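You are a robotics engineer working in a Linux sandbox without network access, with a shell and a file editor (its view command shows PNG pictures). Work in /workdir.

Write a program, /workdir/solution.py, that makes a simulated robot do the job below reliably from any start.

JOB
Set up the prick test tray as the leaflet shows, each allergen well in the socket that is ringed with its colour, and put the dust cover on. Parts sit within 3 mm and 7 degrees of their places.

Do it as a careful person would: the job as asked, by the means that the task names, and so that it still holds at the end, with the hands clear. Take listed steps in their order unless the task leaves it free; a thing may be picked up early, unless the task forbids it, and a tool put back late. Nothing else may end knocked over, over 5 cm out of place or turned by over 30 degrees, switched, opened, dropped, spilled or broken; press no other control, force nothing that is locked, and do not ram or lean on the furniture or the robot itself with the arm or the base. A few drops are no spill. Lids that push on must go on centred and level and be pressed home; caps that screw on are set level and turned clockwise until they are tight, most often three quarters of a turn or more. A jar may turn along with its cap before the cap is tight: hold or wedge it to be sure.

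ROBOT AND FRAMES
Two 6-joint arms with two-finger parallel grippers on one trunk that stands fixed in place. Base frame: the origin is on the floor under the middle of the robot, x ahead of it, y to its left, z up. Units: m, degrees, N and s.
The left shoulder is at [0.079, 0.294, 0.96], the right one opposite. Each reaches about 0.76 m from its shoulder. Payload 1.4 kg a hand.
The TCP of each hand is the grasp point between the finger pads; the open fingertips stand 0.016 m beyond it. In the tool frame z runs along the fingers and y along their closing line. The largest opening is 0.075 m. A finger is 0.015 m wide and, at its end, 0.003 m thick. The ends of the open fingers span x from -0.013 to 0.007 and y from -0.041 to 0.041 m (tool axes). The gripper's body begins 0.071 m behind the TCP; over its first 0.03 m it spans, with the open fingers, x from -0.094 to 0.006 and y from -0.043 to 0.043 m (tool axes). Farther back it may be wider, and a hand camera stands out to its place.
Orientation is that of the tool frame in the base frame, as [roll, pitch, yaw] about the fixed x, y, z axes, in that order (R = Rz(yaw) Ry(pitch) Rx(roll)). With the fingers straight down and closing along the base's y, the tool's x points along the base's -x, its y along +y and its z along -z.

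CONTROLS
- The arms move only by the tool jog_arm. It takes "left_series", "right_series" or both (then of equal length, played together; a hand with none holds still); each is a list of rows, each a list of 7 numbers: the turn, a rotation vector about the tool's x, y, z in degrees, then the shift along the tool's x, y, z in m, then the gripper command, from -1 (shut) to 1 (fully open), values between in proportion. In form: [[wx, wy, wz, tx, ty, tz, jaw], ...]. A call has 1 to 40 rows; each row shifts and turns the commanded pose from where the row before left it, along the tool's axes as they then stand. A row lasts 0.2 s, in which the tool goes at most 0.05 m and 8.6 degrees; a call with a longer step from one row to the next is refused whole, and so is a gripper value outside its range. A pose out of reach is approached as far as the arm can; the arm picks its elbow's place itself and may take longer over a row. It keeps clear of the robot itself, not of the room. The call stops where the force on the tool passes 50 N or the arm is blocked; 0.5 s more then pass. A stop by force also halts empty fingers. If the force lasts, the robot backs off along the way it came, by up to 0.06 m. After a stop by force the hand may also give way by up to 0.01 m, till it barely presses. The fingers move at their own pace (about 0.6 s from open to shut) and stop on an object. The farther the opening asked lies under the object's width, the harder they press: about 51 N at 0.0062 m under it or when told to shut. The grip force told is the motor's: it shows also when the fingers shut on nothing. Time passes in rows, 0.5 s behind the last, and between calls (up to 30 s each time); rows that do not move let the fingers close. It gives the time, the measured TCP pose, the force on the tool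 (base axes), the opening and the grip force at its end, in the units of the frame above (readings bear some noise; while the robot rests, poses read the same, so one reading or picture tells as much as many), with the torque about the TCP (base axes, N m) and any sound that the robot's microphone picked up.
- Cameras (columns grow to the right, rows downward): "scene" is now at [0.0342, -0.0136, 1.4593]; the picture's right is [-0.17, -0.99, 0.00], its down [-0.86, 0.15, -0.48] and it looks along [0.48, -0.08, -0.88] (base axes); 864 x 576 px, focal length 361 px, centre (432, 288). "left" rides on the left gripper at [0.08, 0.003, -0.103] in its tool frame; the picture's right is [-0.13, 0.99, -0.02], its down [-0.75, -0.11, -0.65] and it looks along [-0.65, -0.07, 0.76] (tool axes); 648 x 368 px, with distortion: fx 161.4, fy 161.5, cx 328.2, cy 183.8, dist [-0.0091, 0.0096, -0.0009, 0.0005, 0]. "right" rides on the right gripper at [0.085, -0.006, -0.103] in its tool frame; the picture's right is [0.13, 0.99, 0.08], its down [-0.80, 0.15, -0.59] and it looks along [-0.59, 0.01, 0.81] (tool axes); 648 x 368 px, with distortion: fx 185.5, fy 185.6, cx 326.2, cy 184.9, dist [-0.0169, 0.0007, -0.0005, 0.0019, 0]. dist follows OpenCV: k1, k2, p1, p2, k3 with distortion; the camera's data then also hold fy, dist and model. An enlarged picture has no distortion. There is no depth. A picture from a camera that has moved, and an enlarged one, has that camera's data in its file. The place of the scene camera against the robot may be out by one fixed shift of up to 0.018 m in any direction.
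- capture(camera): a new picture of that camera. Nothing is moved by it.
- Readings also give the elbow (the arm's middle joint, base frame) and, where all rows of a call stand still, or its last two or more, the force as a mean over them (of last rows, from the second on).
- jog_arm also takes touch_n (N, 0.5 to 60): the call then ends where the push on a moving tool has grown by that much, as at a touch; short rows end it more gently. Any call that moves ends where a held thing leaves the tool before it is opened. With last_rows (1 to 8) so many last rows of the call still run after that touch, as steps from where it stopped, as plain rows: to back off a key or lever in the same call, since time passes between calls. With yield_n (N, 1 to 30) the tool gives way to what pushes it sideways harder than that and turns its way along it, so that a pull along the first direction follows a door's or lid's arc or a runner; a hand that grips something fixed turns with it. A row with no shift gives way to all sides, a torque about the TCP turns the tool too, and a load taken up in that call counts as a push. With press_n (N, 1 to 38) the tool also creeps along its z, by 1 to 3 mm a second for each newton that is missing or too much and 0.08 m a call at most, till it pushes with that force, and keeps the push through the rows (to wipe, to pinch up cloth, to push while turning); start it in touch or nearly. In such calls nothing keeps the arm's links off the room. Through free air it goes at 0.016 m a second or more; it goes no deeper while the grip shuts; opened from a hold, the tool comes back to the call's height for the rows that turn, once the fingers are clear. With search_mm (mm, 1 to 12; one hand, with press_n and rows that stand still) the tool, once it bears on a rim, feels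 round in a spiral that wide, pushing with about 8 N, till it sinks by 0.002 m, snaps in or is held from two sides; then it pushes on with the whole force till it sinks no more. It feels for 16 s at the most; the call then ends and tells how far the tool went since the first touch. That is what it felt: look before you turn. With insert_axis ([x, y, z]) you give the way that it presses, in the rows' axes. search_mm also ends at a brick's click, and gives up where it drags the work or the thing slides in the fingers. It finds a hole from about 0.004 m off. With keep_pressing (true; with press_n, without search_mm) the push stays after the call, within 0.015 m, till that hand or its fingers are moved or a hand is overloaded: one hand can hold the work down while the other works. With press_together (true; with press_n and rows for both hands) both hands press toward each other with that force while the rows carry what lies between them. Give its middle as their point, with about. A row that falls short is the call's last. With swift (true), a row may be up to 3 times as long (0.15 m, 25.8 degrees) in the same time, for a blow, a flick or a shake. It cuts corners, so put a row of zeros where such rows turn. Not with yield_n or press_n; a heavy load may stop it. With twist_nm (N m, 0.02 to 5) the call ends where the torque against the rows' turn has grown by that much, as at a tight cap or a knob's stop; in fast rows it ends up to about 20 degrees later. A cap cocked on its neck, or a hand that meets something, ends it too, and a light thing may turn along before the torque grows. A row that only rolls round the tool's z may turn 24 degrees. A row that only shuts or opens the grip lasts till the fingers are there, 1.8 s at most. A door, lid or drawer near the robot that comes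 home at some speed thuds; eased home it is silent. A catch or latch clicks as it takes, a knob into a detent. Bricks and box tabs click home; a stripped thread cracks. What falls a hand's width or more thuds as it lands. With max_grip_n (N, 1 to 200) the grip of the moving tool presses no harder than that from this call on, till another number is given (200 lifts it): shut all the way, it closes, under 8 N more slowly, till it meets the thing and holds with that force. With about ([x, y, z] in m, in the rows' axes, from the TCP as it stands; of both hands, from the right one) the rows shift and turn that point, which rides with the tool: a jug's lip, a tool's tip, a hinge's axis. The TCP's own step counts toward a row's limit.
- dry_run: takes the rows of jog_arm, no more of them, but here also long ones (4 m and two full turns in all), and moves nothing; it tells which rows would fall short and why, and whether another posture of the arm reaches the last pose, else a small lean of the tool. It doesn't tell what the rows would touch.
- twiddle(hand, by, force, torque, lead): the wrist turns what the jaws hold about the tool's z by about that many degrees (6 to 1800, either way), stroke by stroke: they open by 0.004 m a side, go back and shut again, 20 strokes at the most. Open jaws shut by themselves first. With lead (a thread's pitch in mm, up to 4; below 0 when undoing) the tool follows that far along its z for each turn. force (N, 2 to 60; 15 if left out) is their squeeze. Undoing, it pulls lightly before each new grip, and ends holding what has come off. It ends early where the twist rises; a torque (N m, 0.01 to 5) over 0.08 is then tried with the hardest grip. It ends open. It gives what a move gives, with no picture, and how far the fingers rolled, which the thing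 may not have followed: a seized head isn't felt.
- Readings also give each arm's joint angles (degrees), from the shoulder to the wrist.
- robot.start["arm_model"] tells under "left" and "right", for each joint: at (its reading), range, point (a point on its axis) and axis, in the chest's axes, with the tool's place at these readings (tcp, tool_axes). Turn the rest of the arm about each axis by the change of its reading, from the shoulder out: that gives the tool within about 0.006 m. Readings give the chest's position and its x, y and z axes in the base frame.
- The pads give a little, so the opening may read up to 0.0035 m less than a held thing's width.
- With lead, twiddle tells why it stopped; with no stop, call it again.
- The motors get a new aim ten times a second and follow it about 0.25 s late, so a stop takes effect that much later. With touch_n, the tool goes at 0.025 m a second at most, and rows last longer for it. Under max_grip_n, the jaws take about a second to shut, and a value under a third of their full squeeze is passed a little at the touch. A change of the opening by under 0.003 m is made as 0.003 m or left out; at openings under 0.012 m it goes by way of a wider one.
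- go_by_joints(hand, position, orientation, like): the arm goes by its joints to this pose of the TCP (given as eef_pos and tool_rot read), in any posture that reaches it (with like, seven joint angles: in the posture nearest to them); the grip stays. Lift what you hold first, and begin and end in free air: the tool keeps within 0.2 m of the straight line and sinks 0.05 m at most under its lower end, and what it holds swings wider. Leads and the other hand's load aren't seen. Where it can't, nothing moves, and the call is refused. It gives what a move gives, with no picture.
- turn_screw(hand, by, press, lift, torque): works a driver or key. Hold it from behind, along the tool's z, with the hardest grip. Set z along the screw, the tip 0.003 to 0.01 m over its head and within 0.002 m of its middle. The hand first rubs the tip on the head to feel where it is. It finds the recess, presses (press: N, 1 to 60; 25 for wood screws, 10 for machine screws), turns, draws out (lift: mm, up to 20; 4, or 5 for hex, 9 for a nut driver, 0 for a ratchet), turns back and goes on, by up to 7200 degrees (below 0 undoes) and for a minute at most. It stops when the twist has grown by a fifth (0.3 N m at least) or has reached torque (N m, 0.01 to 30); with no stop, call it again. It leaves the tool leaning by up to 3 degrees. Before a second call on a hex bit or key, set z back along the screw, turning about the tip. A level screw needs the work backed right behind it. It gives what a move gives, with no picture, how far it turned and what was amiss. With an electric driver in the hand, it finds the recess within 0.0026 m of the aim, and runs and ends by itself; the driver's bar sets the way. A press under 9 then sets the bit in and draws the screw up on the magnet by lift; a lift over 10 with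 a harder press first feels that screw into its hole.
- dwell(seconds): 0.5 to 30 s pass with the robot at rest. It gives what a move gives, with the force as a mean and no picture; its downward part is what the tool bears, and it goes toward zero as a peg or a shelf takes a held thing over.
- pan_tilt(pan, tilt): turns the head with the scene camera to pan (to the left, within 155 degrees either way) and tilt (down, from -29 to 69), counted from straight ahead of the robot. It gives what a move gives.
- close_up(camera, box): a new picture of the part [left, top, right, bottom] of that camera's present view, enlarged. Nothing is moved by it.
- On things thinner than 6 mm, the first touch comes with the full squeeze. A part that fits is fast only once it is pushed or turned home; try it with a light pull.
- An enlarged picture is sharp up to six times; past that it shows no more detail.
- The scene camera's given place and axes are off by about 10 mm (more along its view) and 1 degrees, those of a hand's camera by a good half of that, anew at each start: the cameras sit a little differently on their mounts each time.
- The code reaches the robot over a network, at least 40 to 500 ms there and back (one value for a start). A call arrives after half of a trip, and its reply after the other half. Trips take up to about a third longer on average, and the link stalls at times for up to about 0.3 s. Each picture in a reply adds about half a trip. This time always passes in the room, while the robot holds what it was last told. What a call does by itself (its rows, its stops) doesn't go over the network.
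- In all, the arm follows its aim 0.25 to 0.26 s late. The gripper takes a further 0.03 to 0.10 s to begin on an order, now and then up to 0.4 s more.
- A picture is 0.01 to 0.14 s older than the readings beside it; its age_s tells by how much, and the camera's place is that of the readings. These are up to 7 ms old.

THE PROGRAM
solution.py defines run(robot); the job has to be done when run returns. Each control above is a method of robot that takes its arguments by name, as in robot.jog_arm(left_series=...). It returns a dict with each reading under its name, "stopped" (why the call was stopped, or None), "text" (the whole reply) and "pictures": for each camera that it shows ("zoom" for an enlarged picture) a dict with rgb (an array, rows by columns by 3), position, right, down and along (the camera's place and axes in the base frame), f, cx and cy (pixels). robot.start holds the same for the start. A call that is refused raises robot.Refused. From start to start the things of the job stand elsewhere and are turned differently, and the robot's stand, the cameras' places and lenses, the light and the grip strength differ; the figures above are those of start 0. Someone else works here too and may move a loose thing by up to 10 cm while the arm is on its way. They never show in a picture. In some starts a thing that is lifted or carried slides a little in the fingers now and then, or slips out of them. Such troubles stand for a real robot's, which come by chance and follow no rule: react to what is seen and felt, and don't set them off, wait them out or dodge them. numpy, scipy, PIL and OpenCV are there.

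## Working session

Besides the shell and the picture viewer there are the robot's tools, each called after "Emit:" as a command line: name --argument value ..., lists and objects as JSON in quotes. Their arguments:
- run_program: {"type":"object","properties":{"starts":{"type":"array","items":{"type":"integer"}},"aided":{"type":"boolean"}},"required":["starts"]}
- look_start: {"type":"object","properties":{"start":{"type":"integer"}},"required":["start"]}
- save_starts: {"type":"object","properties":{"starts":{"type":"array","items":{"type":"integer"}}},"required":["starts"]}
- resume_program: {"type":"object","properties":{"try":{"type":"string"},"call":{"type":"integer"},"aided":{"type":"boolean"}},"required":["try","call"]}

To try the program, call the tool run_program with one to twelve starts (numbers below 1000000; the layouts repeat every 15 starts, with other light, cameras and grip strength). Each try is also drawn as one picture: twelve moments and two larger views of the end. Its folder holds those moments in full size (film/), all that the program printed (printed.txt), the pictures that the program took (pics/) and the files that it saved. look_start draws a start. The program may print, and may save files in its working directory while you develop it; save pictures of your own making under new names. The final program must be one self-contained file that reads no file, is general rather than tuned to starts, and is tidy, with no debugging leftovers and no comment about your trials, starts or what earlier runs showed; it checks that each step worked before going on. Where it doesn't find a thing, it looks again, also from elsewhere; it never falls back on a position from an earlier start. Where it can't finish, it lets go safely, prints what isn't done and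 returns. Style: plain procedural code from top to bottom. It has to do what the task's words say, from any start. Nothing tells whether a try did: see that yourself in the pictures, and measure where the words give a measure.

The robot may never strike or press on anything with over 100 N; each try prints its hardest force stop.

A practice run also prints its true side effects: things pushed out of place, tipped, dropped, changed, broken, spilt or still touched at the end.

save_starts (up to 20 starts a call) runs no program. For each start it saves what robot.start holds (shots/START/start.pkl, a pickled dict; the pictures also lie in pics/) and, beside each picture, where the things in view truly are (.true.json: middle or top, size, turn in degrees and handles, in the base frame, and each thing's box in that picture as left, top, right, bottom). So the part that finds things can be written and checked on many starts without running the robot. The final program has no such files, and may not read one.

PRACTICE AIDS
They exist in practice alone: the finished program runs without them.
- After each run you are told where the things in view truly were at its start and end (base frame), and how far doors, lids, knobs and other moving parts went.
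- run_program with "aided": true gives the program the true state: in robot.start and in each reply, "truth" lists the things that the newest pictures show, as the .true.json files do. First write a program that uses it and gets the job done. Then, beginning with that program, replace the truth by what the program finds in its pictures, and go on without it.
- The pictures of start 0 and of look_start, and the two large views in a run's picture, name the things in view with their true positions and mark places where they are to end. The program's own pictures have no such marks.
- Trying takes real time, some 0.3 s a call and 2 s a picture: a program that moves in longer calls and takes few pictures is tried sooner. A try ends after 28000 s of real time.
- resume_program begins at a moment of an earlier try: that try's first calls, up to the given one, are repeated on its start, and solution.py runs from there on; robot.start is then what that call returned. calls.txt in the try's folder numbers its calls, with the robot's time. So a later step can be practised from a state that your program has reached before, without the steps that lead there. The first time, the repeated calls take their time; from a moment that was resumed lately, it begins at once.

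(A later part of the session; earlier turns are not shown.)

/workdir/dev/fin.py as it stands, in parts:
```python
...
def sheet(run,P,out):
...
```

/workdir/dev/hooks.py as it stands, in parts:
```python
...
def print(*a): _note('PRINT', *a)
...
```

View /workdir/dev/f1.png

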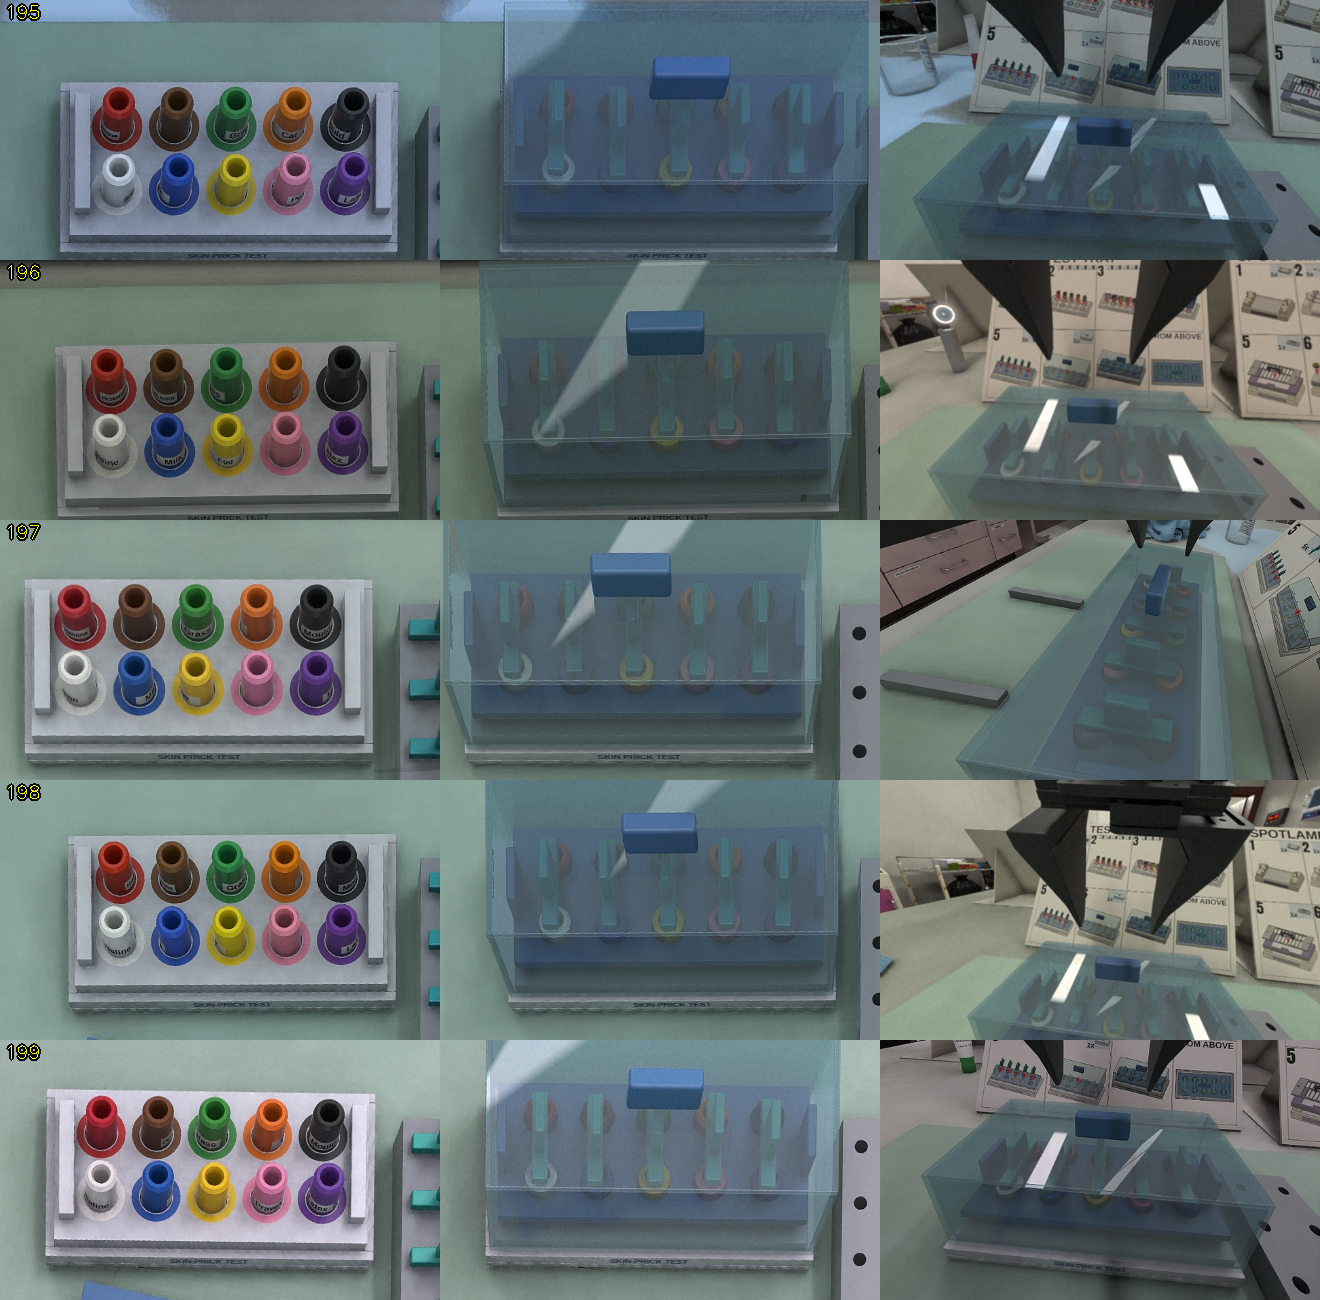

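View /workdir/dev/f2.png

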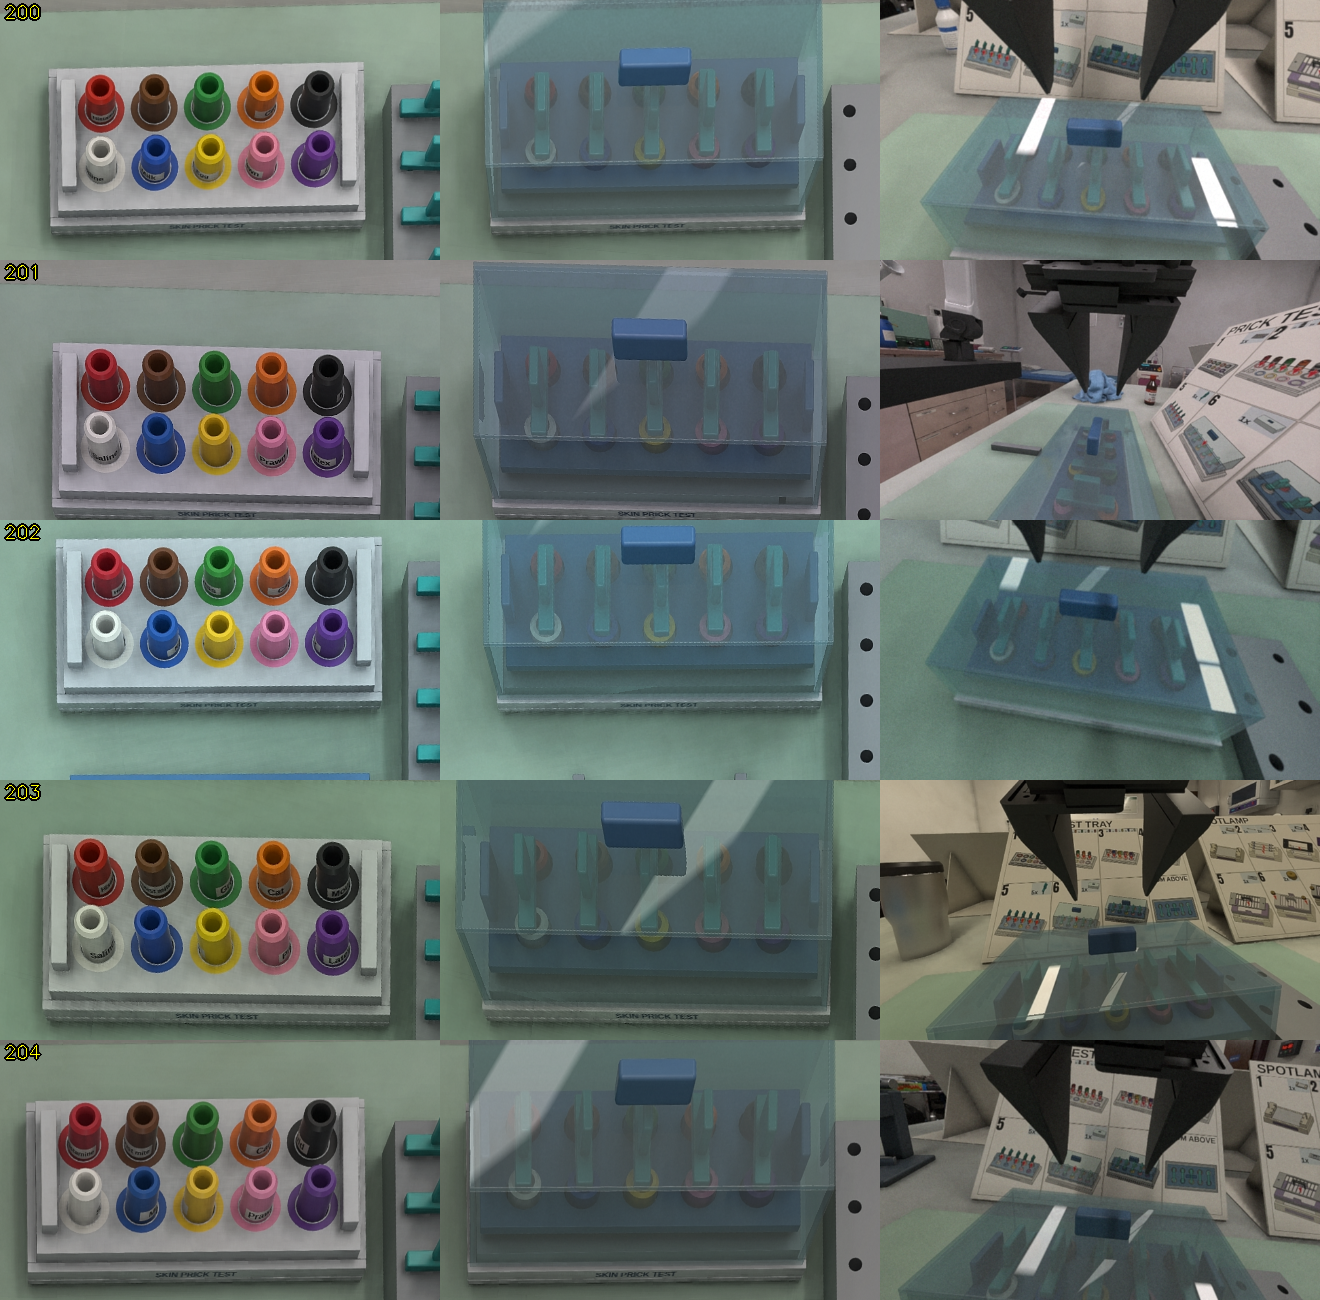

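```bash
cd /workdir; sed -n 1,50p src/20_shapes.py; cat src/75_sight.py | sed -n 60,140p
```

```text
# ---------------------------------------------------------------- shapes

WELL_COLOURS = dict(red=(110, 44, 40), brown=(74, 56, 41), green=(46, 94, 55), orange=(135, 82, 38),
                    black=(40, 43, 41), white=(148, 148, 142), blue=(41, 62, 105), yellow=(137, 118, 40),
                    pink=(141, 89, 102), purple=(74, 52, 92))
GREY, BLUE, TEAL = (128, 128, 128), (85, 120, 175), (60, 150, 155)
SOCKETS = [(x, y) for x in (20, -20) for y in (72, 36, 0, -36, -72)]
RING_R, PLATE_HOLE_R = 15.8, 10.9
MAT_THICKNESS = 0.008
WELL_PROFILE = [(5.2, 15.0), (5.9, 19.0), (8.0, 19.0), (10.0, 17.0), (10.0, -17.4), (8.3, -19.0), (0.0, -19.0)]
# Blocks of each part: middle x and y, half sizes in x and y, bottom, top, colour.
BLOCKS = dict(
    tray=[(0, 0, 48, 101.9, -8.8, 0, GREY), (0, 0, 53.8, 107.9, -19.5, -8.8, GREY),
          (0, 94, 35.8, 4.8, 0, 7.3, GREY), (0, -94, 35.8, 4.8, 0, 7.3, GREY)],
    plate=[(0, 0, 41.8, 99, -6, 0, BLUE), (0, 96, 15.6, 2.8, 0, 21.7, BLUE), (0, -96, 15.6, 2.8, 0, 21.7, BLUE)],
    applicator=[(0, 0, 26.7, 4.8, 0, 5.8, TEAL), (0, 0, 11.7, 2.4, 5.8, 26.4, TEAL),
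                (20, 0, 2.6, 2.6, -21, 0, TEAL), (-20, 0, 2.6, 2.6, -21, 0, TEAL)],
    cover=[(0, 0, 51.9, 105.9, 0, 65.7, GREY), (0, 0, 5.4, 21.6, 65.7, 84.4, BLUE)],
    rack=[(0, 0, 89.9, 31.8, -26, 0, GREY)],
    spacers=[(0, 0, 42, 75, -18, -6, GREY)],
    mat=[(0, 0, 164, 299.6, -8, 0, GREY)])


def chroma(rgb):
    """Colour without brightness, as two opponent log ratios."""
    v = np.log(np.asarray(rgb, np.float32) + 8)
    return np.stack([v[..., 0] - v[..., 1], (v[..., 0] + v[..., 1]) / 2 - v[..., 2]], -1)


def hue_of(rgb):
    """Direction of the chroma, fading to zero for grey."""
    c = chroma(rgb)
    return c / np.sqrt((c * c).sum(-1, keepdims=True) + 0.06)


def planes_of(corners):
    """A convex solid as rows (normal, offset); points inside it lie below all of them."""
    planes = ConvexHull(corners).equations
    return planes[np.unique(planes.round(5), axis=0, return_index=True)[1]]


def placed(planes, t):
    return planes @ inv(t)


def block_corners(x, y, half_x, half_y, low, high):
    return np.array(list(itertools.product((x - half_x, x + half_x), (y - half_y, y + half_y), (low, high))), float)

    best = max(fits, key=lambda fit: likeness(cell, part, fit), default=None)
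    if best is None or likeness(cell, part, best) < (0.45 if askew else 0.35):
        return None
    found = best[0]
    if kind == "well" and squareness(view["eye"], part, found) > 0.3:
        return open_end_up(view, part, found)
    return found @ END_OVER_END if kind == "well" and found[:, 2] @ place[:, 2] < 0 else found


def likely_poses(cell, view, part, place, turns, blockers, reach, grain):
    """Poses near this place, turned in one of these ways, at which the view may show the part; likeliest first."""
    guesses = [at_height(view, pose(t[:3, :3], place[:3, 3]), place[2, 3] + k * 0.28 * reach)
               for t in turns for k in (0, -1, 1)]
    return (t for t in slide(view, part, guesses, blockers, reach, grain, 3) if not is_another(cell, view, part, t))


def askew_poses(cell, view, part, place, blockers):
    """Likely poses of a part that has fallen. Those of a well differ from each other and show its colour."""
    well, grain, given = part["kind"] == "well", SEARCH[part["kind"]]["grain"] * MM, []
    turns = [spin(heading(place[:, 0]) + yaw) @ spin(pitch, (0, 1, 0)) @ spin(roll, (1, 0, 0))
             for yaw, pitch, roll in itertools.product(*ASKEW[part["kind"]])]
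    for found in likely_poses(cell, view, part, place, turns, [] if well else blockers, ASKEW_REACH, grain):
        level = at_height(view, found, place[2, 3])
        colour, even = well_colour(view, part, found, []) if well else (None, 1)
        if likeness(cell, part, (found, 0.3 * even, colour)) > 0.02 and not any(
                well and np.linalg.norm((level - t)[:3, 3]) < 6 * MM and level[:, 2] @ t[:, 2] > 0.92 for t in given):
            given.append(level)
            yield found


def telling(eye, part, place):
    low, high = TELLING.get(part["kind"], (0, 1))
    return low <= squareness(eye, part, place) <= high


def squareness(eye, part, place):
    """How squarely the eye faces an applicator's flat side, or the top or bottom of another part, from 0 to 1."""
    return abs(unit((eye - place)[:3, 3]) @ place[:3, 1 if part["kind"] == "applicator" else 2])


def open_end_up(view, part, place):
    """The well's pose with z toward its open end. That end shows a dark bore, the other is all of one shade."""
    far, near = sorted([place, place @ END_OVER_END], key=lambda t: (inv(t) @ view["eye"])[2, 3])
    rings = (np.multiply.outer([3.4, 4.4, 5.5, 6.6], spokes(24)) + 19 * UP) * part["mm"]
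    shades = np.log(sample(view["rgb"], project(view, apply(near, rings))).sum(2) + 10)
    return near if np.median(np.ptp(shades, axis=0)) > 0.18 else far


def sight_hold(cell, arm, target):
    """Measures how the part lies in the fingers, a well's twist aside. Gives the close-up, with the target in it."""
    part, tool = arm["held"], true_tool(arm)
    view = hand_view(cell, arm, np.vstack([corners_of(part, t) for t in (tool @ arm["hold"], target)]), 0.02)
    blockers = hand_blockers(cell, arm, part)
    place, score = refine([view], part, tool @ arm["hold"], blockers, [1, 1.5, 1, 1, 0.7, 1], tool[:3, :3])
    widest = 24 if score > 0.5 else 60
    guesses = [tool @ shift(*PAD) @ spin(a, (0, 1, 0)) @ shift(*-PAD) @ arm["hold"]
               for a in range(-widest, widest + 1, 4)]
    slid, rival = locate([view], part, guesses, blockers, 0.012, [3, 8, 3, 4, 1.5, 4], tool[:3, :3])
    place = slid if rival > score + 0.07 else place
    twist = heading((inv(tool @ arm["hold"]) @ place)[:, 0]) if part["kind"] == "well" else 0
    arm["hold"] = inv(tool) @ place @ spin(-twist)
    return view


def sight_seated(cell, arm, part, seat):
    """Whether a close-up shows the part down in this seat, rather than off its middle or caught above it."""
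    view, blockers = hand_view(cell, arm, corners_of(part, seat), 0.03), hand_blockers(cell, arm, part)
    drift = tray_drift(cell, arm, view, part, seat)
    place, score = refine([view], part, drift @ seat, blockers, [2, 2, 3, 1, 1, 0.4])
    raised = [shift(0, 0, z) @ drift @ seat for z in (0, 0.007, 0.014)]
    other, rival = locate([view], part, raised, blockers, 0.008, [3, 3, 3, 1, 1, 3])
    place, score = (other, rival) if rival > score + 0.1 else (place, score)
    miss = corners_of(part, place) - corners_of(part, drift @ seat)
    good = score > 0.45 and np.linalg.norm(miss.mean(0)[:2]) < 2.2 * MM and np.abs(miss[:, 2]).max() < 4 * MM
    if good and tilt_of(open_end_up(view, part, place) if part["kind"] == "well" else place) < 6:
        part.update(pose=inv(drift) @ place, seated=True, doubtful=False)
    return part["seated"]
```

```bash
cd /workdir; for r in 030_start151 030_start145; do a=$(grep "== applicator" runs/$r/log.txt | head -1 | awk '{print $1}'); awk -v a=$a '$1>=a' runs/$r/log.txt | sed '/== cover/,$d' | grep "==\|miss\|seated\|lower" | sed 's/  */ /g; s/applicator/app/g; s/\[ /[/g; s/dhold.*drift/drift/' | cut -c1-130 | head -36; echo; done
```

```text
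 387 == app left -3/40>-90/40 w23 c0.8 0.23 t=803
 399 hold appl=0.64 drift [-1. -0.9 -0.2 0. ] miss [0.3 1. 25. 0.5 -0.3 -0.3]
 403 hold appl=0.69 drift [-1. -0.9 -0.3 0. ] miss [0.4 -0.2 26. 0.1 -0.2 -0.1]
 404 lower [-0.8 -0.3 -0.4 0.1 -0. -0.1] F [0. -0.2 -0.5]
 405 lower [0.1 -0.5 2.4 -0.1 -0.1 -0.1] F [0.1 0.4 2.2]
 406 hold appl=0.72 drift [-1.6 -1.1 -0.1 0. ] miss [0.9 -1.1 -0.4 -3.9 -0.6 -0.1]
 409 seated tray=0.81 appl=0.75 [0.7 -0.2 -0.1 0.2 -0. -0.7]
 409 == app right 89/30>0/30 w5 c4.3 1.90 t=852
 424 hold appl=0.70 drift [-1.1 -0.8 -1.6 -0. ] miss [0.8 0.2 23.8 0.5 0.1 0.1]
 425 lower [0.3 -0.1 0.4 0.2 0. -0.2] F [0. -0.3 -0.3]
 426 lower [0. 0.7 2.9 0.2 -0.1 -0.1] F [-0.3 -1.8 1.3]
 427 hold appl=0.74 drift [-0.9 -0.5 -1.7 0. ] miss [-0.6 0.3 3.7 -1.6 -4.2 -0.1]
 430 seated tray=0.86 appl=0.78 [0.4 0.3 0.9 -1. 0.6 -0.3]
 430 == app right 0/30>89/30 w23 c0.3 1.91 t=897
 445 hold appl=0.70 drift [-0.8 -1.2 -0.5 0. ] miss [0.7 1.5 25.7 -0.8 0.2 0.2]
 447 hold appl=0.73 drift [-0.9 0.2 -0.7 0.2] miss [0. -2.3 24.6 -0.3 0.2 -0. ]
 449 hold appl=0.65 drift [-0.8 -0.5 -0.6 0.2] miss [0.4 0.6 24.4 -0.2 0.1 0. ]
 450 lower [-1. 0.8 -1. -0.1 0. 0.1] F [0.2 0.2 0.6]
 451 lower [-0.5 0.9 1.7 -0.1 -0.2 0. ] F [0. -0.7 0.3]
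 452 hold appl=0.80 drift [-0.6 -0. -0.9 0.1] miss [-0.8 -0.2 0.4 -2. -0.4 0.2]
 455 seated tray=0.66 appl=0.67 [-1.2 -1.6 -0.1 -2.9 -0.4 -0.3]
 455 == app right 90/30>0/30 w5 c4.3 1.86 t=949
 467 hold appl=0.68 drift [-1.2 -0.7 -1.3 -0. ] miss [0.9 -0.1 26.4 0.2 0. -0.1]
 468 lower [-0.2 0.1 -0.9 -0.1 -0. -0.2] F [0.7 0.6 0. ]
 469 lower [-0.1 0.8 3.6 0.1 -0.3 -0.1] F [1.6 0.8 3.2]
 470 hold appl=0.74 drift [-1.2 -0.1 -1.6 -0.2] miss [-0.7 0.1 4.2 -0.9 -5. 0.3]
 473 seated tray=0.74 appl=0.77 [0.7 0.3 0.2 -0.7 0.5 0.4]
 473 == app right 0/50>89/50 w23 c1.3 1.85 t=984
 485 hold appl=0.73 drift [-0.8 -1.1 -1.2 0.7] miss [-0.4 -0.3 25.1 -0.5 -0.4 -0.4]
 486 lower [-0.4 0.9 -1.4 -0.6 -0.2 -0.4] F [0.6 0.8 0.3]
 487 lower [0.5 1.9 2.6 -0.2 -0.5 -0.3] F [2.7 0.4 1.6]
 488 hold appl=0.00 drift [-0.6 -0.5 -1.4 0.5] miss [0.4 1.3 0.8 -0.3 -0.5 -0.1]
 491 seated tray=0.69 appl=0.66 [0.8 0.9 0.6 -2.2 -0.4 0.8]

 385 == app right 7/20>96/20 w23 c0.1 0.30 t=820
 398 hold appl=0.74 drift [-0.8 -0. -0.2 -0.1] miss [0.1 -0.4 23. -0.7 0.2 0.4]
 399 lower [-0.9 -1. -3.8 -0.4 -0.2 -0. ] F [0. -0.4 -0.8]
 400 lower [-0.5 -0.5 2.3 -0.2 -0.6 -0.1] F [0.2 0.7 3. ]
 401 hold appl=0.69 drift [-1.5 0.1 -1.4 0.8] miss [0.4 -1. 1.7 -0.3 -0.8 -1. ]
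 404 seated tray=0.63 appl=0.71 [-0.2 -0.1 0.1 -1.1 -0.3 -0.8]
 404 == app right 4/30>96/30 w23 c0.3 0.24 t=858
 416 hold appl=0.73 drift [-0.7 0.2 -1.2 0.1] miss [-0.3 0.3 25.7 -0.9 -0.2 0.5]
 417 lower [-0.9 0.5 -0.4 -0.4 -0.1 0.2] F [-0.2 0.5 0.9]
 418 lower [-0.4 1.7 2.3 -0.2 -0.2 0. ] F [0.5 0. 2.7]
 419 hold appl=0.77 drift [-0.6 -1.2 -1. 0.4] miss [-0.5 2.4 0.4 -1.7 -0.6 -0.3]
 422 seated tray=0.65 appl=0.72 [-0.2 1.4 0.5 -0.1 -0.2 -0.8]
 422 == app right 6/20>96/20 w23 c0.1 0.18 t=892
 434 hold appl=0.74 drift [-1.4 0.2 -1. 0.3] miss [0.3 1.5 23.7 -0.3 0. -0.2]
 436 hold appl=0.74 drift [-0.9 -0. -1.3 0.3] miss [-0.6 -0.1 23.8 -0.3 -0.3 0.1]
 437 lower [-0.4 0.5 -0.4 -0.3 0.1 0.1] F [-0.2 0.4 0.2]
 438 lower [-0.3 0.7 1.6 -0.3 -0.1 0.2] F [-1.1 -0.3 1.5]
 439 hold appl=0.70 drift [-1.1 0.2 -1.9 0.3] miss [0.1 0.1 0.4 -0.9 0. 0. ]
 442 seated tray=0.70 appl=0.77 [-0.9 -0.7 0. 1.1 -0.6 0.2]
 442 == app right 6/20>96/20 w23 c0.1 0.15 t=929
 454 hold appl=0.72 drift [-1.4 0.1 -0.7 0.2] miss [-0.3 0.9 23.9 -0.1 -0.5 0.1]
 455 lower [-1. 0.1 -1. -0.4 0.1 0. ] F [0.4 0.3 -0.5]
 456 lower [-0.2 0.1 1.3 -0.4 -0.1 -0. ] F [0.9 0.5 1.9]
 457 hold appl=0.76 drift [-1.2 -1.1 -1.2 -0.2] miss [-0.4 0.9 -0.1 -0.6 -0.2 0.2]
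 460 seated tray=0.72 appl=0.81 [-0.6 0. 0. 0.7 -0.4 -1.5]
 460 == app right 7/20>96/20 w23 c0.1 0.14 t=961
 472 hold appl=0.71 drift [-1.2 0.1 -1.3 0.6] miss [-0.8 0.6 24.9 -0.2 0.1 -0. ]
 473 lower [-1.2 -0.7 -0.4 -0.1 0.1 -0.2] F [-0.2 -0.8 0.1]
 474 lower [-0.3 0.3 2.8 -0. -0.1 -0.2] F [0.6 0.4 3.5]
 475 hold appl=0.76 drift [-0.8 -0.7 -1.4 0.4] miss [-0.5 1.3 0.8 -0.1 -0.3 -0. ]
 478 seated tray=0.65 appl=0.79 [-1.3 0.2 0.1 0.6 -0.6 -0.6]
```

Emit:
run_program --starts '[205,206,207,208,209]'

```text
start 205: the program ran to its end; ended at 979 s after 470 calls; force stops 0; side effects: none; picture: runs/032_start205/film.png
truly, at the start (base frame, m): allergen well middle [0.506, 0.017, 0.769], turned 60.0 degrees; allergen well middle [0.435, 0.217, 0.769], turned -93.0 degrees; allergen well middle [0.486, 0.191, 0.769], turned -101.0 degrees; allergen well middle [0.267, 0.269, 0.753], turned 5.0 degrees; allergen well middle [0.382, 0.13, 0.769], turned -49.0 degrees; allergen well middle [0.281, 0.181, 0.769], turned -111.0 degrees; allergen well middle [0.194, 0.008, 0.761], turned -102.0 degrees; allergen well middle [0.377, 0.226, 0.769], turned -37.0 degrees; allergen well middle [0.446, 0.149, 0.769], turned 100.0 degrees; allergen well middle [0.217, 0.218, 0.769], turned 105.0 degrees; guide plate middle [0.303, -0.028, 0.776], turned 97.0 degrees; twin applicator middle [0.317, -0.179, 0.778], turned -174.0 degrees; twin applicator middle [0.352, -0.175, 0.778], turned -174.0 degrees; twin applicator middle [0.387, -0.171, 0.778], turned 3.0 degrees; twin applicator middle [0.421, -0.168, 0.778], turned -174.0 degrees; twin applicator middle [0.456, -0.164, 0.778], turned -174.0 degrees
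truly, at the end (base frame, m): allergen well middle [0.439, 0.055, 0.775], turned -23.0 degrees; allergen well middle [0.443, 0.02, 0.775], turned -143.0 degrees; allergen well middle [0.447, -0.015, 0.775], turned 99.0 degrees; allergen well middle [0.452, -0.049, 0.775], turned 59.0 degrees; allergen well middle [0.455, -0.083, 0.775], turned -83.0 degrees; allergen well middle [0.401, 0.051, 0.775], turned 153.0 degrees; allergen well middle [0.405, 0.016, 0.775], turned 121.0 degrees; allergen well middle [0.409, -0.019, 0.775], turned -19.0 degrees; allergen well middle [0.413, -0.053, 0.775], turned -6.0 degrees; allergen well middle [0.417, -0.088, 0.775], turned 78.0 degrees; guide plate middle [0.428, -0.016, 0.793], turned 96.0 degrees; twin applicator middle [0.432, -0.052, 0.796], turned -83.0 degrees; twin applicator middle [0.436, -0.085, 0.796], turned -83.0 degrees; twin applicator middle [0.419, 0.053, 0.796], turned 97.0 degrees; twin applicator middle [0.428, -0.017, 0.796], turned -84.0 degrees; twin applicator middle [0.424, 0.018, 0.796], turned -83.0 degrees
The tray is set up and covered.

start 206: the program ran to its end; ended at 1083 s after 526 calls; force stops 0; side effects: none; picture: runs/032_start206/film.png
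truly, at the start (base frame, m): allergen well middle [0.59, 0.077, 0.771], turned -84.0 degrees; allergen well middle [0.283, -0.17, 0.763], turned -155.0 degrees; allergen well middle [0.658, -0.012, 0.771], turned -14.0 degrees; allergen well middle [0.446, 0.227, 0.763], turned 101.0 degrees; allergen well middle [0.446, 0.1, 0.771], turned -120.0 degrees; allergen well middle [0.611, 0.039, 0.771], turned 171.0 degrees; allergen well middle [0.397, 0.242, 0.763], turned -12.0 degrees; allergen well middle [0.493, 0.219, 0.763], turned -124.0 degrees; allergen well middle [0.604, 0.149, 0.771], turned -48.0 degrees; allergen well middle [0.305, -0.047, 0.754], turned -105.0 degrees; guide plate middle [0.417, -0.063, 0.778], turned -108.0 degrees; twin applicator middle [0.378, -0.216, 0.78], turned 166.0 degrees; twin applicator middle [0.412, -0.225, 0.78], turned 166.0 degrees; twin applicator middle [0.447, -0.234, 0.78], turned 166.0 degrees; twin applicator middle [0.481, -0.242, 0.78], turned 166.0 degrees; twin applicator middle [0.515, -0.251, 0.78], turned 166.0 degrees
truly, at the end (base frame, m): allergen well middle [0.578, -0.037, 0.777], turned -90.0 degrees; allergen well middle [0.569, -0.071, 0.777], turned 158.0 degrees; allergen well middle [0.56, -0.105, 0.777], turned 105.0 degrees; allergen well middle [0.543, -0.174, 0.777], turned -95.0 degrees; allergen well middle [0.54, -0.028, 0.777], turned 158.0 degrees; allergen well middle [0.531, -0.062, 0.777], turned -84.0 degrees; allergen well middle [0.523, -0.096, 0.777], turned 141.0 degrees; allergen well middle [0.513, -0.13, 0.777], turned -12.0 degrees; allergen well middle [0.504, -0.164, 0.777], turned 77.0 degrees; guide plate middle [0.542, -0.1, 0.796], turned -104.0 degrees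; twin applicator middle [0.523, -0.169, 0.798], turned -104.0 degrees; twin applicator middle [0.542, -0.102, 0.798], turned -105.0 degrees; twin applicator middle [0.558, -0.032, 0.798], turned -104.0 degrees; twin applicator middle [0.549, -0.067, 0.798], turned -105.0 degrees; twin applicator middle [0.532, -0.134, 0.798], turned -105.0 degrees; dust cover middle [0.541, -0.1, 0.808], turned -104.0 degrees
The tray is set up and covered.

start 207: the program ran to its end; ended at 1007 s after 472 calls; force stops 0; side effects: none; picture: runs/032_start207/film.png
truly, at the start (base frame, m): allergen well middle [0.536, 0.26, 0.774], turned 28.0 degrees; allergen well middle [0.341, 0.241, 0.774], turned 136.0 degrees; allergen well middle [0.53, 0.209, 0.774], turned -12.0 degrees; allergen well middle [0.281, 0.331, 0.766], turned 50.0 degrees; allergen well middle [0.271, 0.022, 0.766], turned -59.0 degrees; allergen well middle [0.602, 0.196, 0.774], turned 111.0 degrees; allergen well middle [0.578, 0.092, 0.774], turned -70.0 degrees; allergen well middle [0.312, 0.303, 0.774], turned -123.0 degrees; allergen well middle [0.584, 0.276, 0.774], turned -50.0 degrees; allergen well middle [0.285, -0.05, 0.774], turned -165.0 degrees; guide plate middle [0.357, 0.052, 0.781], turned 93.0 degrees; twin applicator middle [0.37, -0.089, 0.783], turned -2.0 degrees; twin applicator middle [0.404, -0.091, 0.783], turned 178.0 degrees; twin applicator middle [0.438, -0.092, 0.783], turned 178.0 degrees; twin applicator middle [0.473, -0.093, 0.783], turned 178.0 degrees; twin applicator middle [0.507, -0.095, 0.783], turned 178.0 degrees
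truly, at the end (base frame, m): allergen well middle [0.524, 0.122, 0.78], turned -139.0 degrees; allergen well middle [0.522, 0.088, 0.78], turned -31.0 degrees; allergen well middle [0.521, 0.053, 0.78], turned -88.0 degrees; allergen well middle [0.519, 0.019, 0.78], turned -140.0 degrees; allergen well middle [0.518, -0.016, 0.78], turned -58.0 degrees; allergen well middle [0.486, 0.123, 0.78], turned 51.0 degrees; allergen well middle [0.484, 0.089, 0.78], turned -43.0 degrees; allergen well middle [0.483, 0.054, 0.78], turned 105.0 degrees; allergen well middle [0.481, 0.02, 0.78], turned -25.0 degrees; allergen well middle [0.48, -0.014, 0.78], turned 170.0 degrees; guide plate middle [0.502, 0.054, 0.798], turned 88.0 degrees; twin applicator middle [0.504, 0.124, 0.8], turned -93.0 degrees; twin applicator middle [0.5, -0.015, 0.8], turned -93.0 degrees; twin applicator middle [0.501, 0.088, 0.8], turned 87.0 degrees; twin applicator middle [0.5, 0.021, 0.8], turned -92.0 degrees; twin applicator middle [0.501, 0.053, 0.8], turned -92.0 degrees
The tray is set up and covered.

start 208: the program ran to its end; ended at 1008 s after 507 calls; force stops 0; side effects: none; picture: runs/032_start208/film.png
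truly, at the start (base frame, m): allergen well middle [0.382, 0.147, 0.76], turned 19.0 degrees; allergen well middle [0.265, -0.222, 0.76], turned 80.0 degrees; allergen well middle [0.335, 0.088, 0.76], turned -130.0 degrees; allergen well middle [0.218, -0.076, 0.76], turned -179.0 degrees; allergen well middle [0.301, 0.169, 0.76], turned 103.0 degrees; allergen well middle [0.425, 0.212, 0.753], turned -132.0 degrees; allergen well middle [0.415, 0.12, 0.76], turned 108.0 degrees; allergen well middle [0.417, 0.07, 0.76], turned 117.0 degrees; allergen well middle [0.467, -0.231, 0.76], turned -6.0 degrees; allergen well middle [0.514, 0.078, 0.76], turned 45.0 degrees; guide plate middle [0.301, -0.076, 0.767], turned 80.0 degrees; twin applicator middle [0.302, -0.239, 0.77], turned -179.0 degrees; twin applicator middle [0.337, -0.238, 0.77], turned -179.0 degrees; twin applicator middle [0.371, -0.237, 0.77], turned -179.0 degrees; twin applicator middle [0.406, -0.236, 0.77], turned -179.0 degrees; twin applicator middle [0.44, -0.236, 0.77], turned -179.0 degrees
truly, at the end (base frame, m): allergen well middle [0.443, -0.018, 0.766], turned -18.0 degrees; allergen well middle [0.443, -0.052, 0.766], turned 20.0 degrees; allergen well middle [0.445, -0.087, 0.766], turned -117.0 degrees; allergen well middle [0.445, -0.121, 0.766], turned 47.0 degrees; allergen well middle [0.446, -0.156, 0.766], turned 127.0 degrees; allergen well middle [0.405, -0.019, 0.766], turned 171.0 degrees; allergen well middle [0.405, -0.053, 0.766], turned 71.0 degrees; allergen well middle [0.406, -0.088, 0.766], turned 165.0 degrees; allergen well middle [0.407, -0.122, 0.766], turned 53.0 degrees; allergen well middle [0.408, -0.157, 0.766], turned -27.0 degrees; guide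 plate middle [0.426, -0.088, 0.784], turned 91.0 degrees; twin applicator middle [0.425, -0.122, 0.787], turned -89.0 degrees; twin applicator middle [0.427, -0.156, 0.787], turned -89.0 degrees; twin applicator middle [0.425, -0.088, 0.787], turned -89.0 degrees; twin applicator middle [0.422, -0.019, 0.787], turned -89.0 degrees; twin applicator middle [0.424, -0.052, 0.787], turned -88.0 degrees
plate: it did not go into its seat
The tray is set up and covered.

start 209: the program ran to its end; ended at 980 s after 512 calls; force stops 0; side effects: none; picture: runs/032_start209/film.png
truly, at the start (base frame, m): allergen well middle [0.547, 0.131, 0.774], turned -11.0 degrees; allergen well middle [0.397, 0.29, 0.774], turned -179.0 degrees; allergen well middle [0.416, 0.233, 0.774], turned 168.0 degrees; allergen well middle [0.291, -0.108, 0.774], turned 20.0 degrees; allergen well middle [0.315, 0.261, 0.774], turned 129.0 degrees; allergen well middle [0.475, 0.192, 0.774], turned 71.0 degrees; allergen well middle [0.239, 0.172, 0.774], turned -81.0 degrees; allergen well middle [0.258, 0.25, 0.774], turned 10.0 degrees; allergen well middle [0.495, 0.259, 0.774], turned 69.0 degrees; allergen well middle [0.438, 0.264, 0.774], turned -19.0 degrees; guide plate middle [0.351, 0.024, 0.781], turned 96.0 degrees; twin applicator middle [0.383, -0.14, 0.783], turned -169.0 degrees; twin applicator middle [0.418, -0.133, 0.783], turned -169.0 degrees; twin applicator middle [0.453, -0.126, 0.783], turned -169.0 degrees; twin applicator middle [0.489, -0.119, 0.783], turned -169.0 degrees; twin applicator middle [0.524, -0.112, 0.783], turned -169.0 degrees
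truly, at the end (base frame, m): allergen well middle [0.489, 0.112, 0.78], turned -109.0 degrees; allergen well middle [0.495, 0.077, 0.78], turned 86.0 degrees; allergen well middle [0.502, 0.041, 0.78], turned 35.0 degrees; allergen well middle [0.509, 0.006, 0.78], turned 83.0 degrees; allergen well middle [0.516, -0.029, 0.78], turned -15.0 degrees; allergen well middle [0.45, 0.104, 0.78], turned 131.0 degrees; allergen well middle [0.456, 0.068, 0.78], turned -122.0 degrees; allergen well middle [0.463, 0.034, 0.78], turned -13.0 degrees; allergen well middle [0.47, -0.002, 0.78], turned 82.0 degrees; allergen well middle [0.477, -0.037, 0.78], turned -79.0 degrees; guide plate middle [0.483, 0.038, 0.799], turned 101.0 degrees; twin applicator middle [0.481, 0.038, 0.801], turned 101.0 degrees; twin applicator middle [0.47, 0.109, 0.801], turned -79.0 degrees; twin applicator middle [0.495, -0.034, 0.801], turned -79.0 degrees; twin applicator middle [0.489, 0.001, 0.801], turned -79.0 degrees; twin applicator middle [0.476, 0.072, 0.801], turned -80.0 degrees
The tray is set up and covered.
```

```bash
cd /workdir/dev; md5sum ../solution.py ../runs/032_start209/solution.py ../runs/031_start195/solution.py; python3 - <<'E'
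from fin import *
sheet('032',{205:(428,-16,793,96),206:(542,-100,796,-104),207:(502,54,798,88),208:(426,-88,784,91),209:(483,38,799,101)},'f3.png')
D={205:([(439,55),(455,-83),(401,51),(417,-88)],(428,-16),[(432,-52),(436,-85),(419,53),(428,-17),(424,18)]),
206:([(578,-37),(543,-174),(540,-28),(504,-164)],(542,-100),[(523,-169),(542,-102),(558,-32),(549,-67),(532,-134)]),
207:([(524,122),(518,-16),(486,123),(480,-14)],(502,54),[(504,124),(500,-15),(501,88),(500,21),(501,53)]),
208:([(443,-18),(446,-156),(405,-19),(408,-157)],(426,-88),[(425,-122),(427,-156),(425,-88),(422,-19),(424,-52)]),
209:([(489,112),(516,-29),(450,104),(477,-37)],(483,38),[(481,38),(470,109),(495,-34),(489,1),(476,72)])}
for s,(w,p,A) in D.items():
    w=np.array(w,float); seats=np.linspace((w[0]+w[2])/2,(w[1]+w[3])/2,5)
    print(s,'plate %.1f'%np.linalg.norm(p-seats[2]),'applicators max %.1f'%max(np.linalg.norm(seats-a,axis=1).min() for a in A))
E
```

```text
478f9b283d8a3fa883e8d25f78b80c44  ../solution.py
478f9b283d8a3fa883e8d25f78b80c44  ../runs/032_start209/solution.py
478f9b283d8a3fa883e8d25f78b80c44  ../runs/031_start195/solution.py
205 plate 0.2 applicators max 1.1
206 plate 1.1 applicators max 1.5
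207 plate 0.2 applicators max 2.5
208 plate 0.7 applicators max 2.1
209 plate 0.5 applicators max 2.1
```

View /workdir/dev/f3.png

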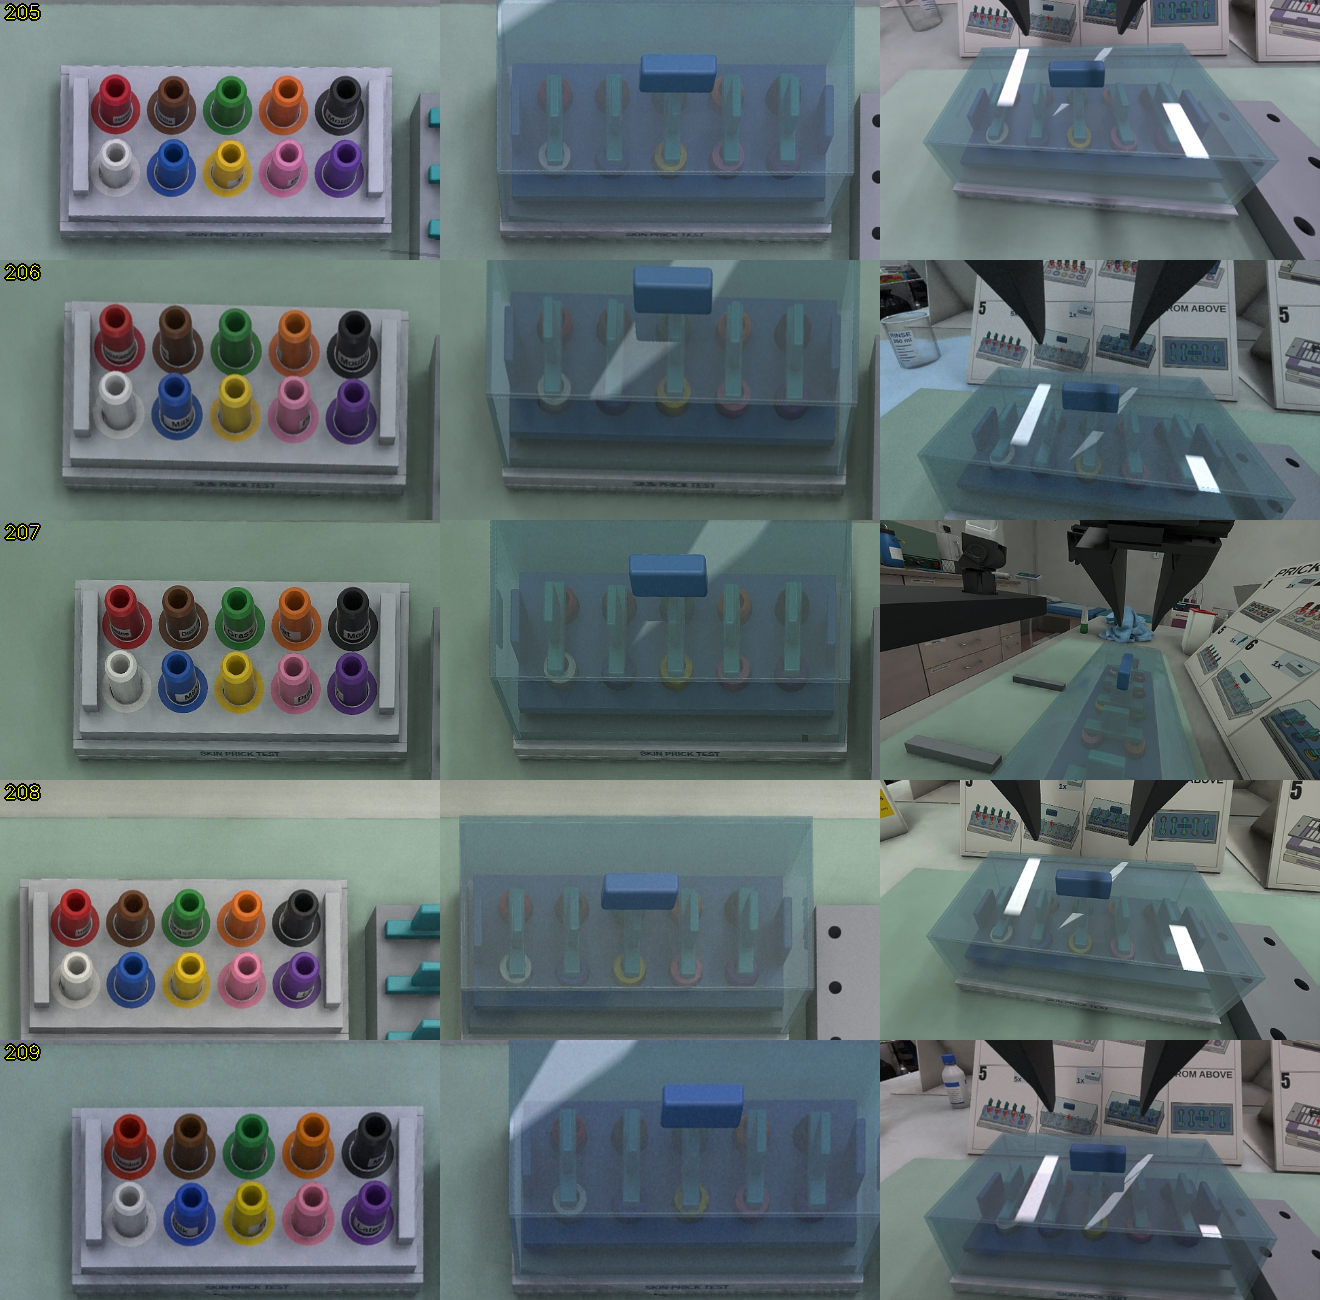

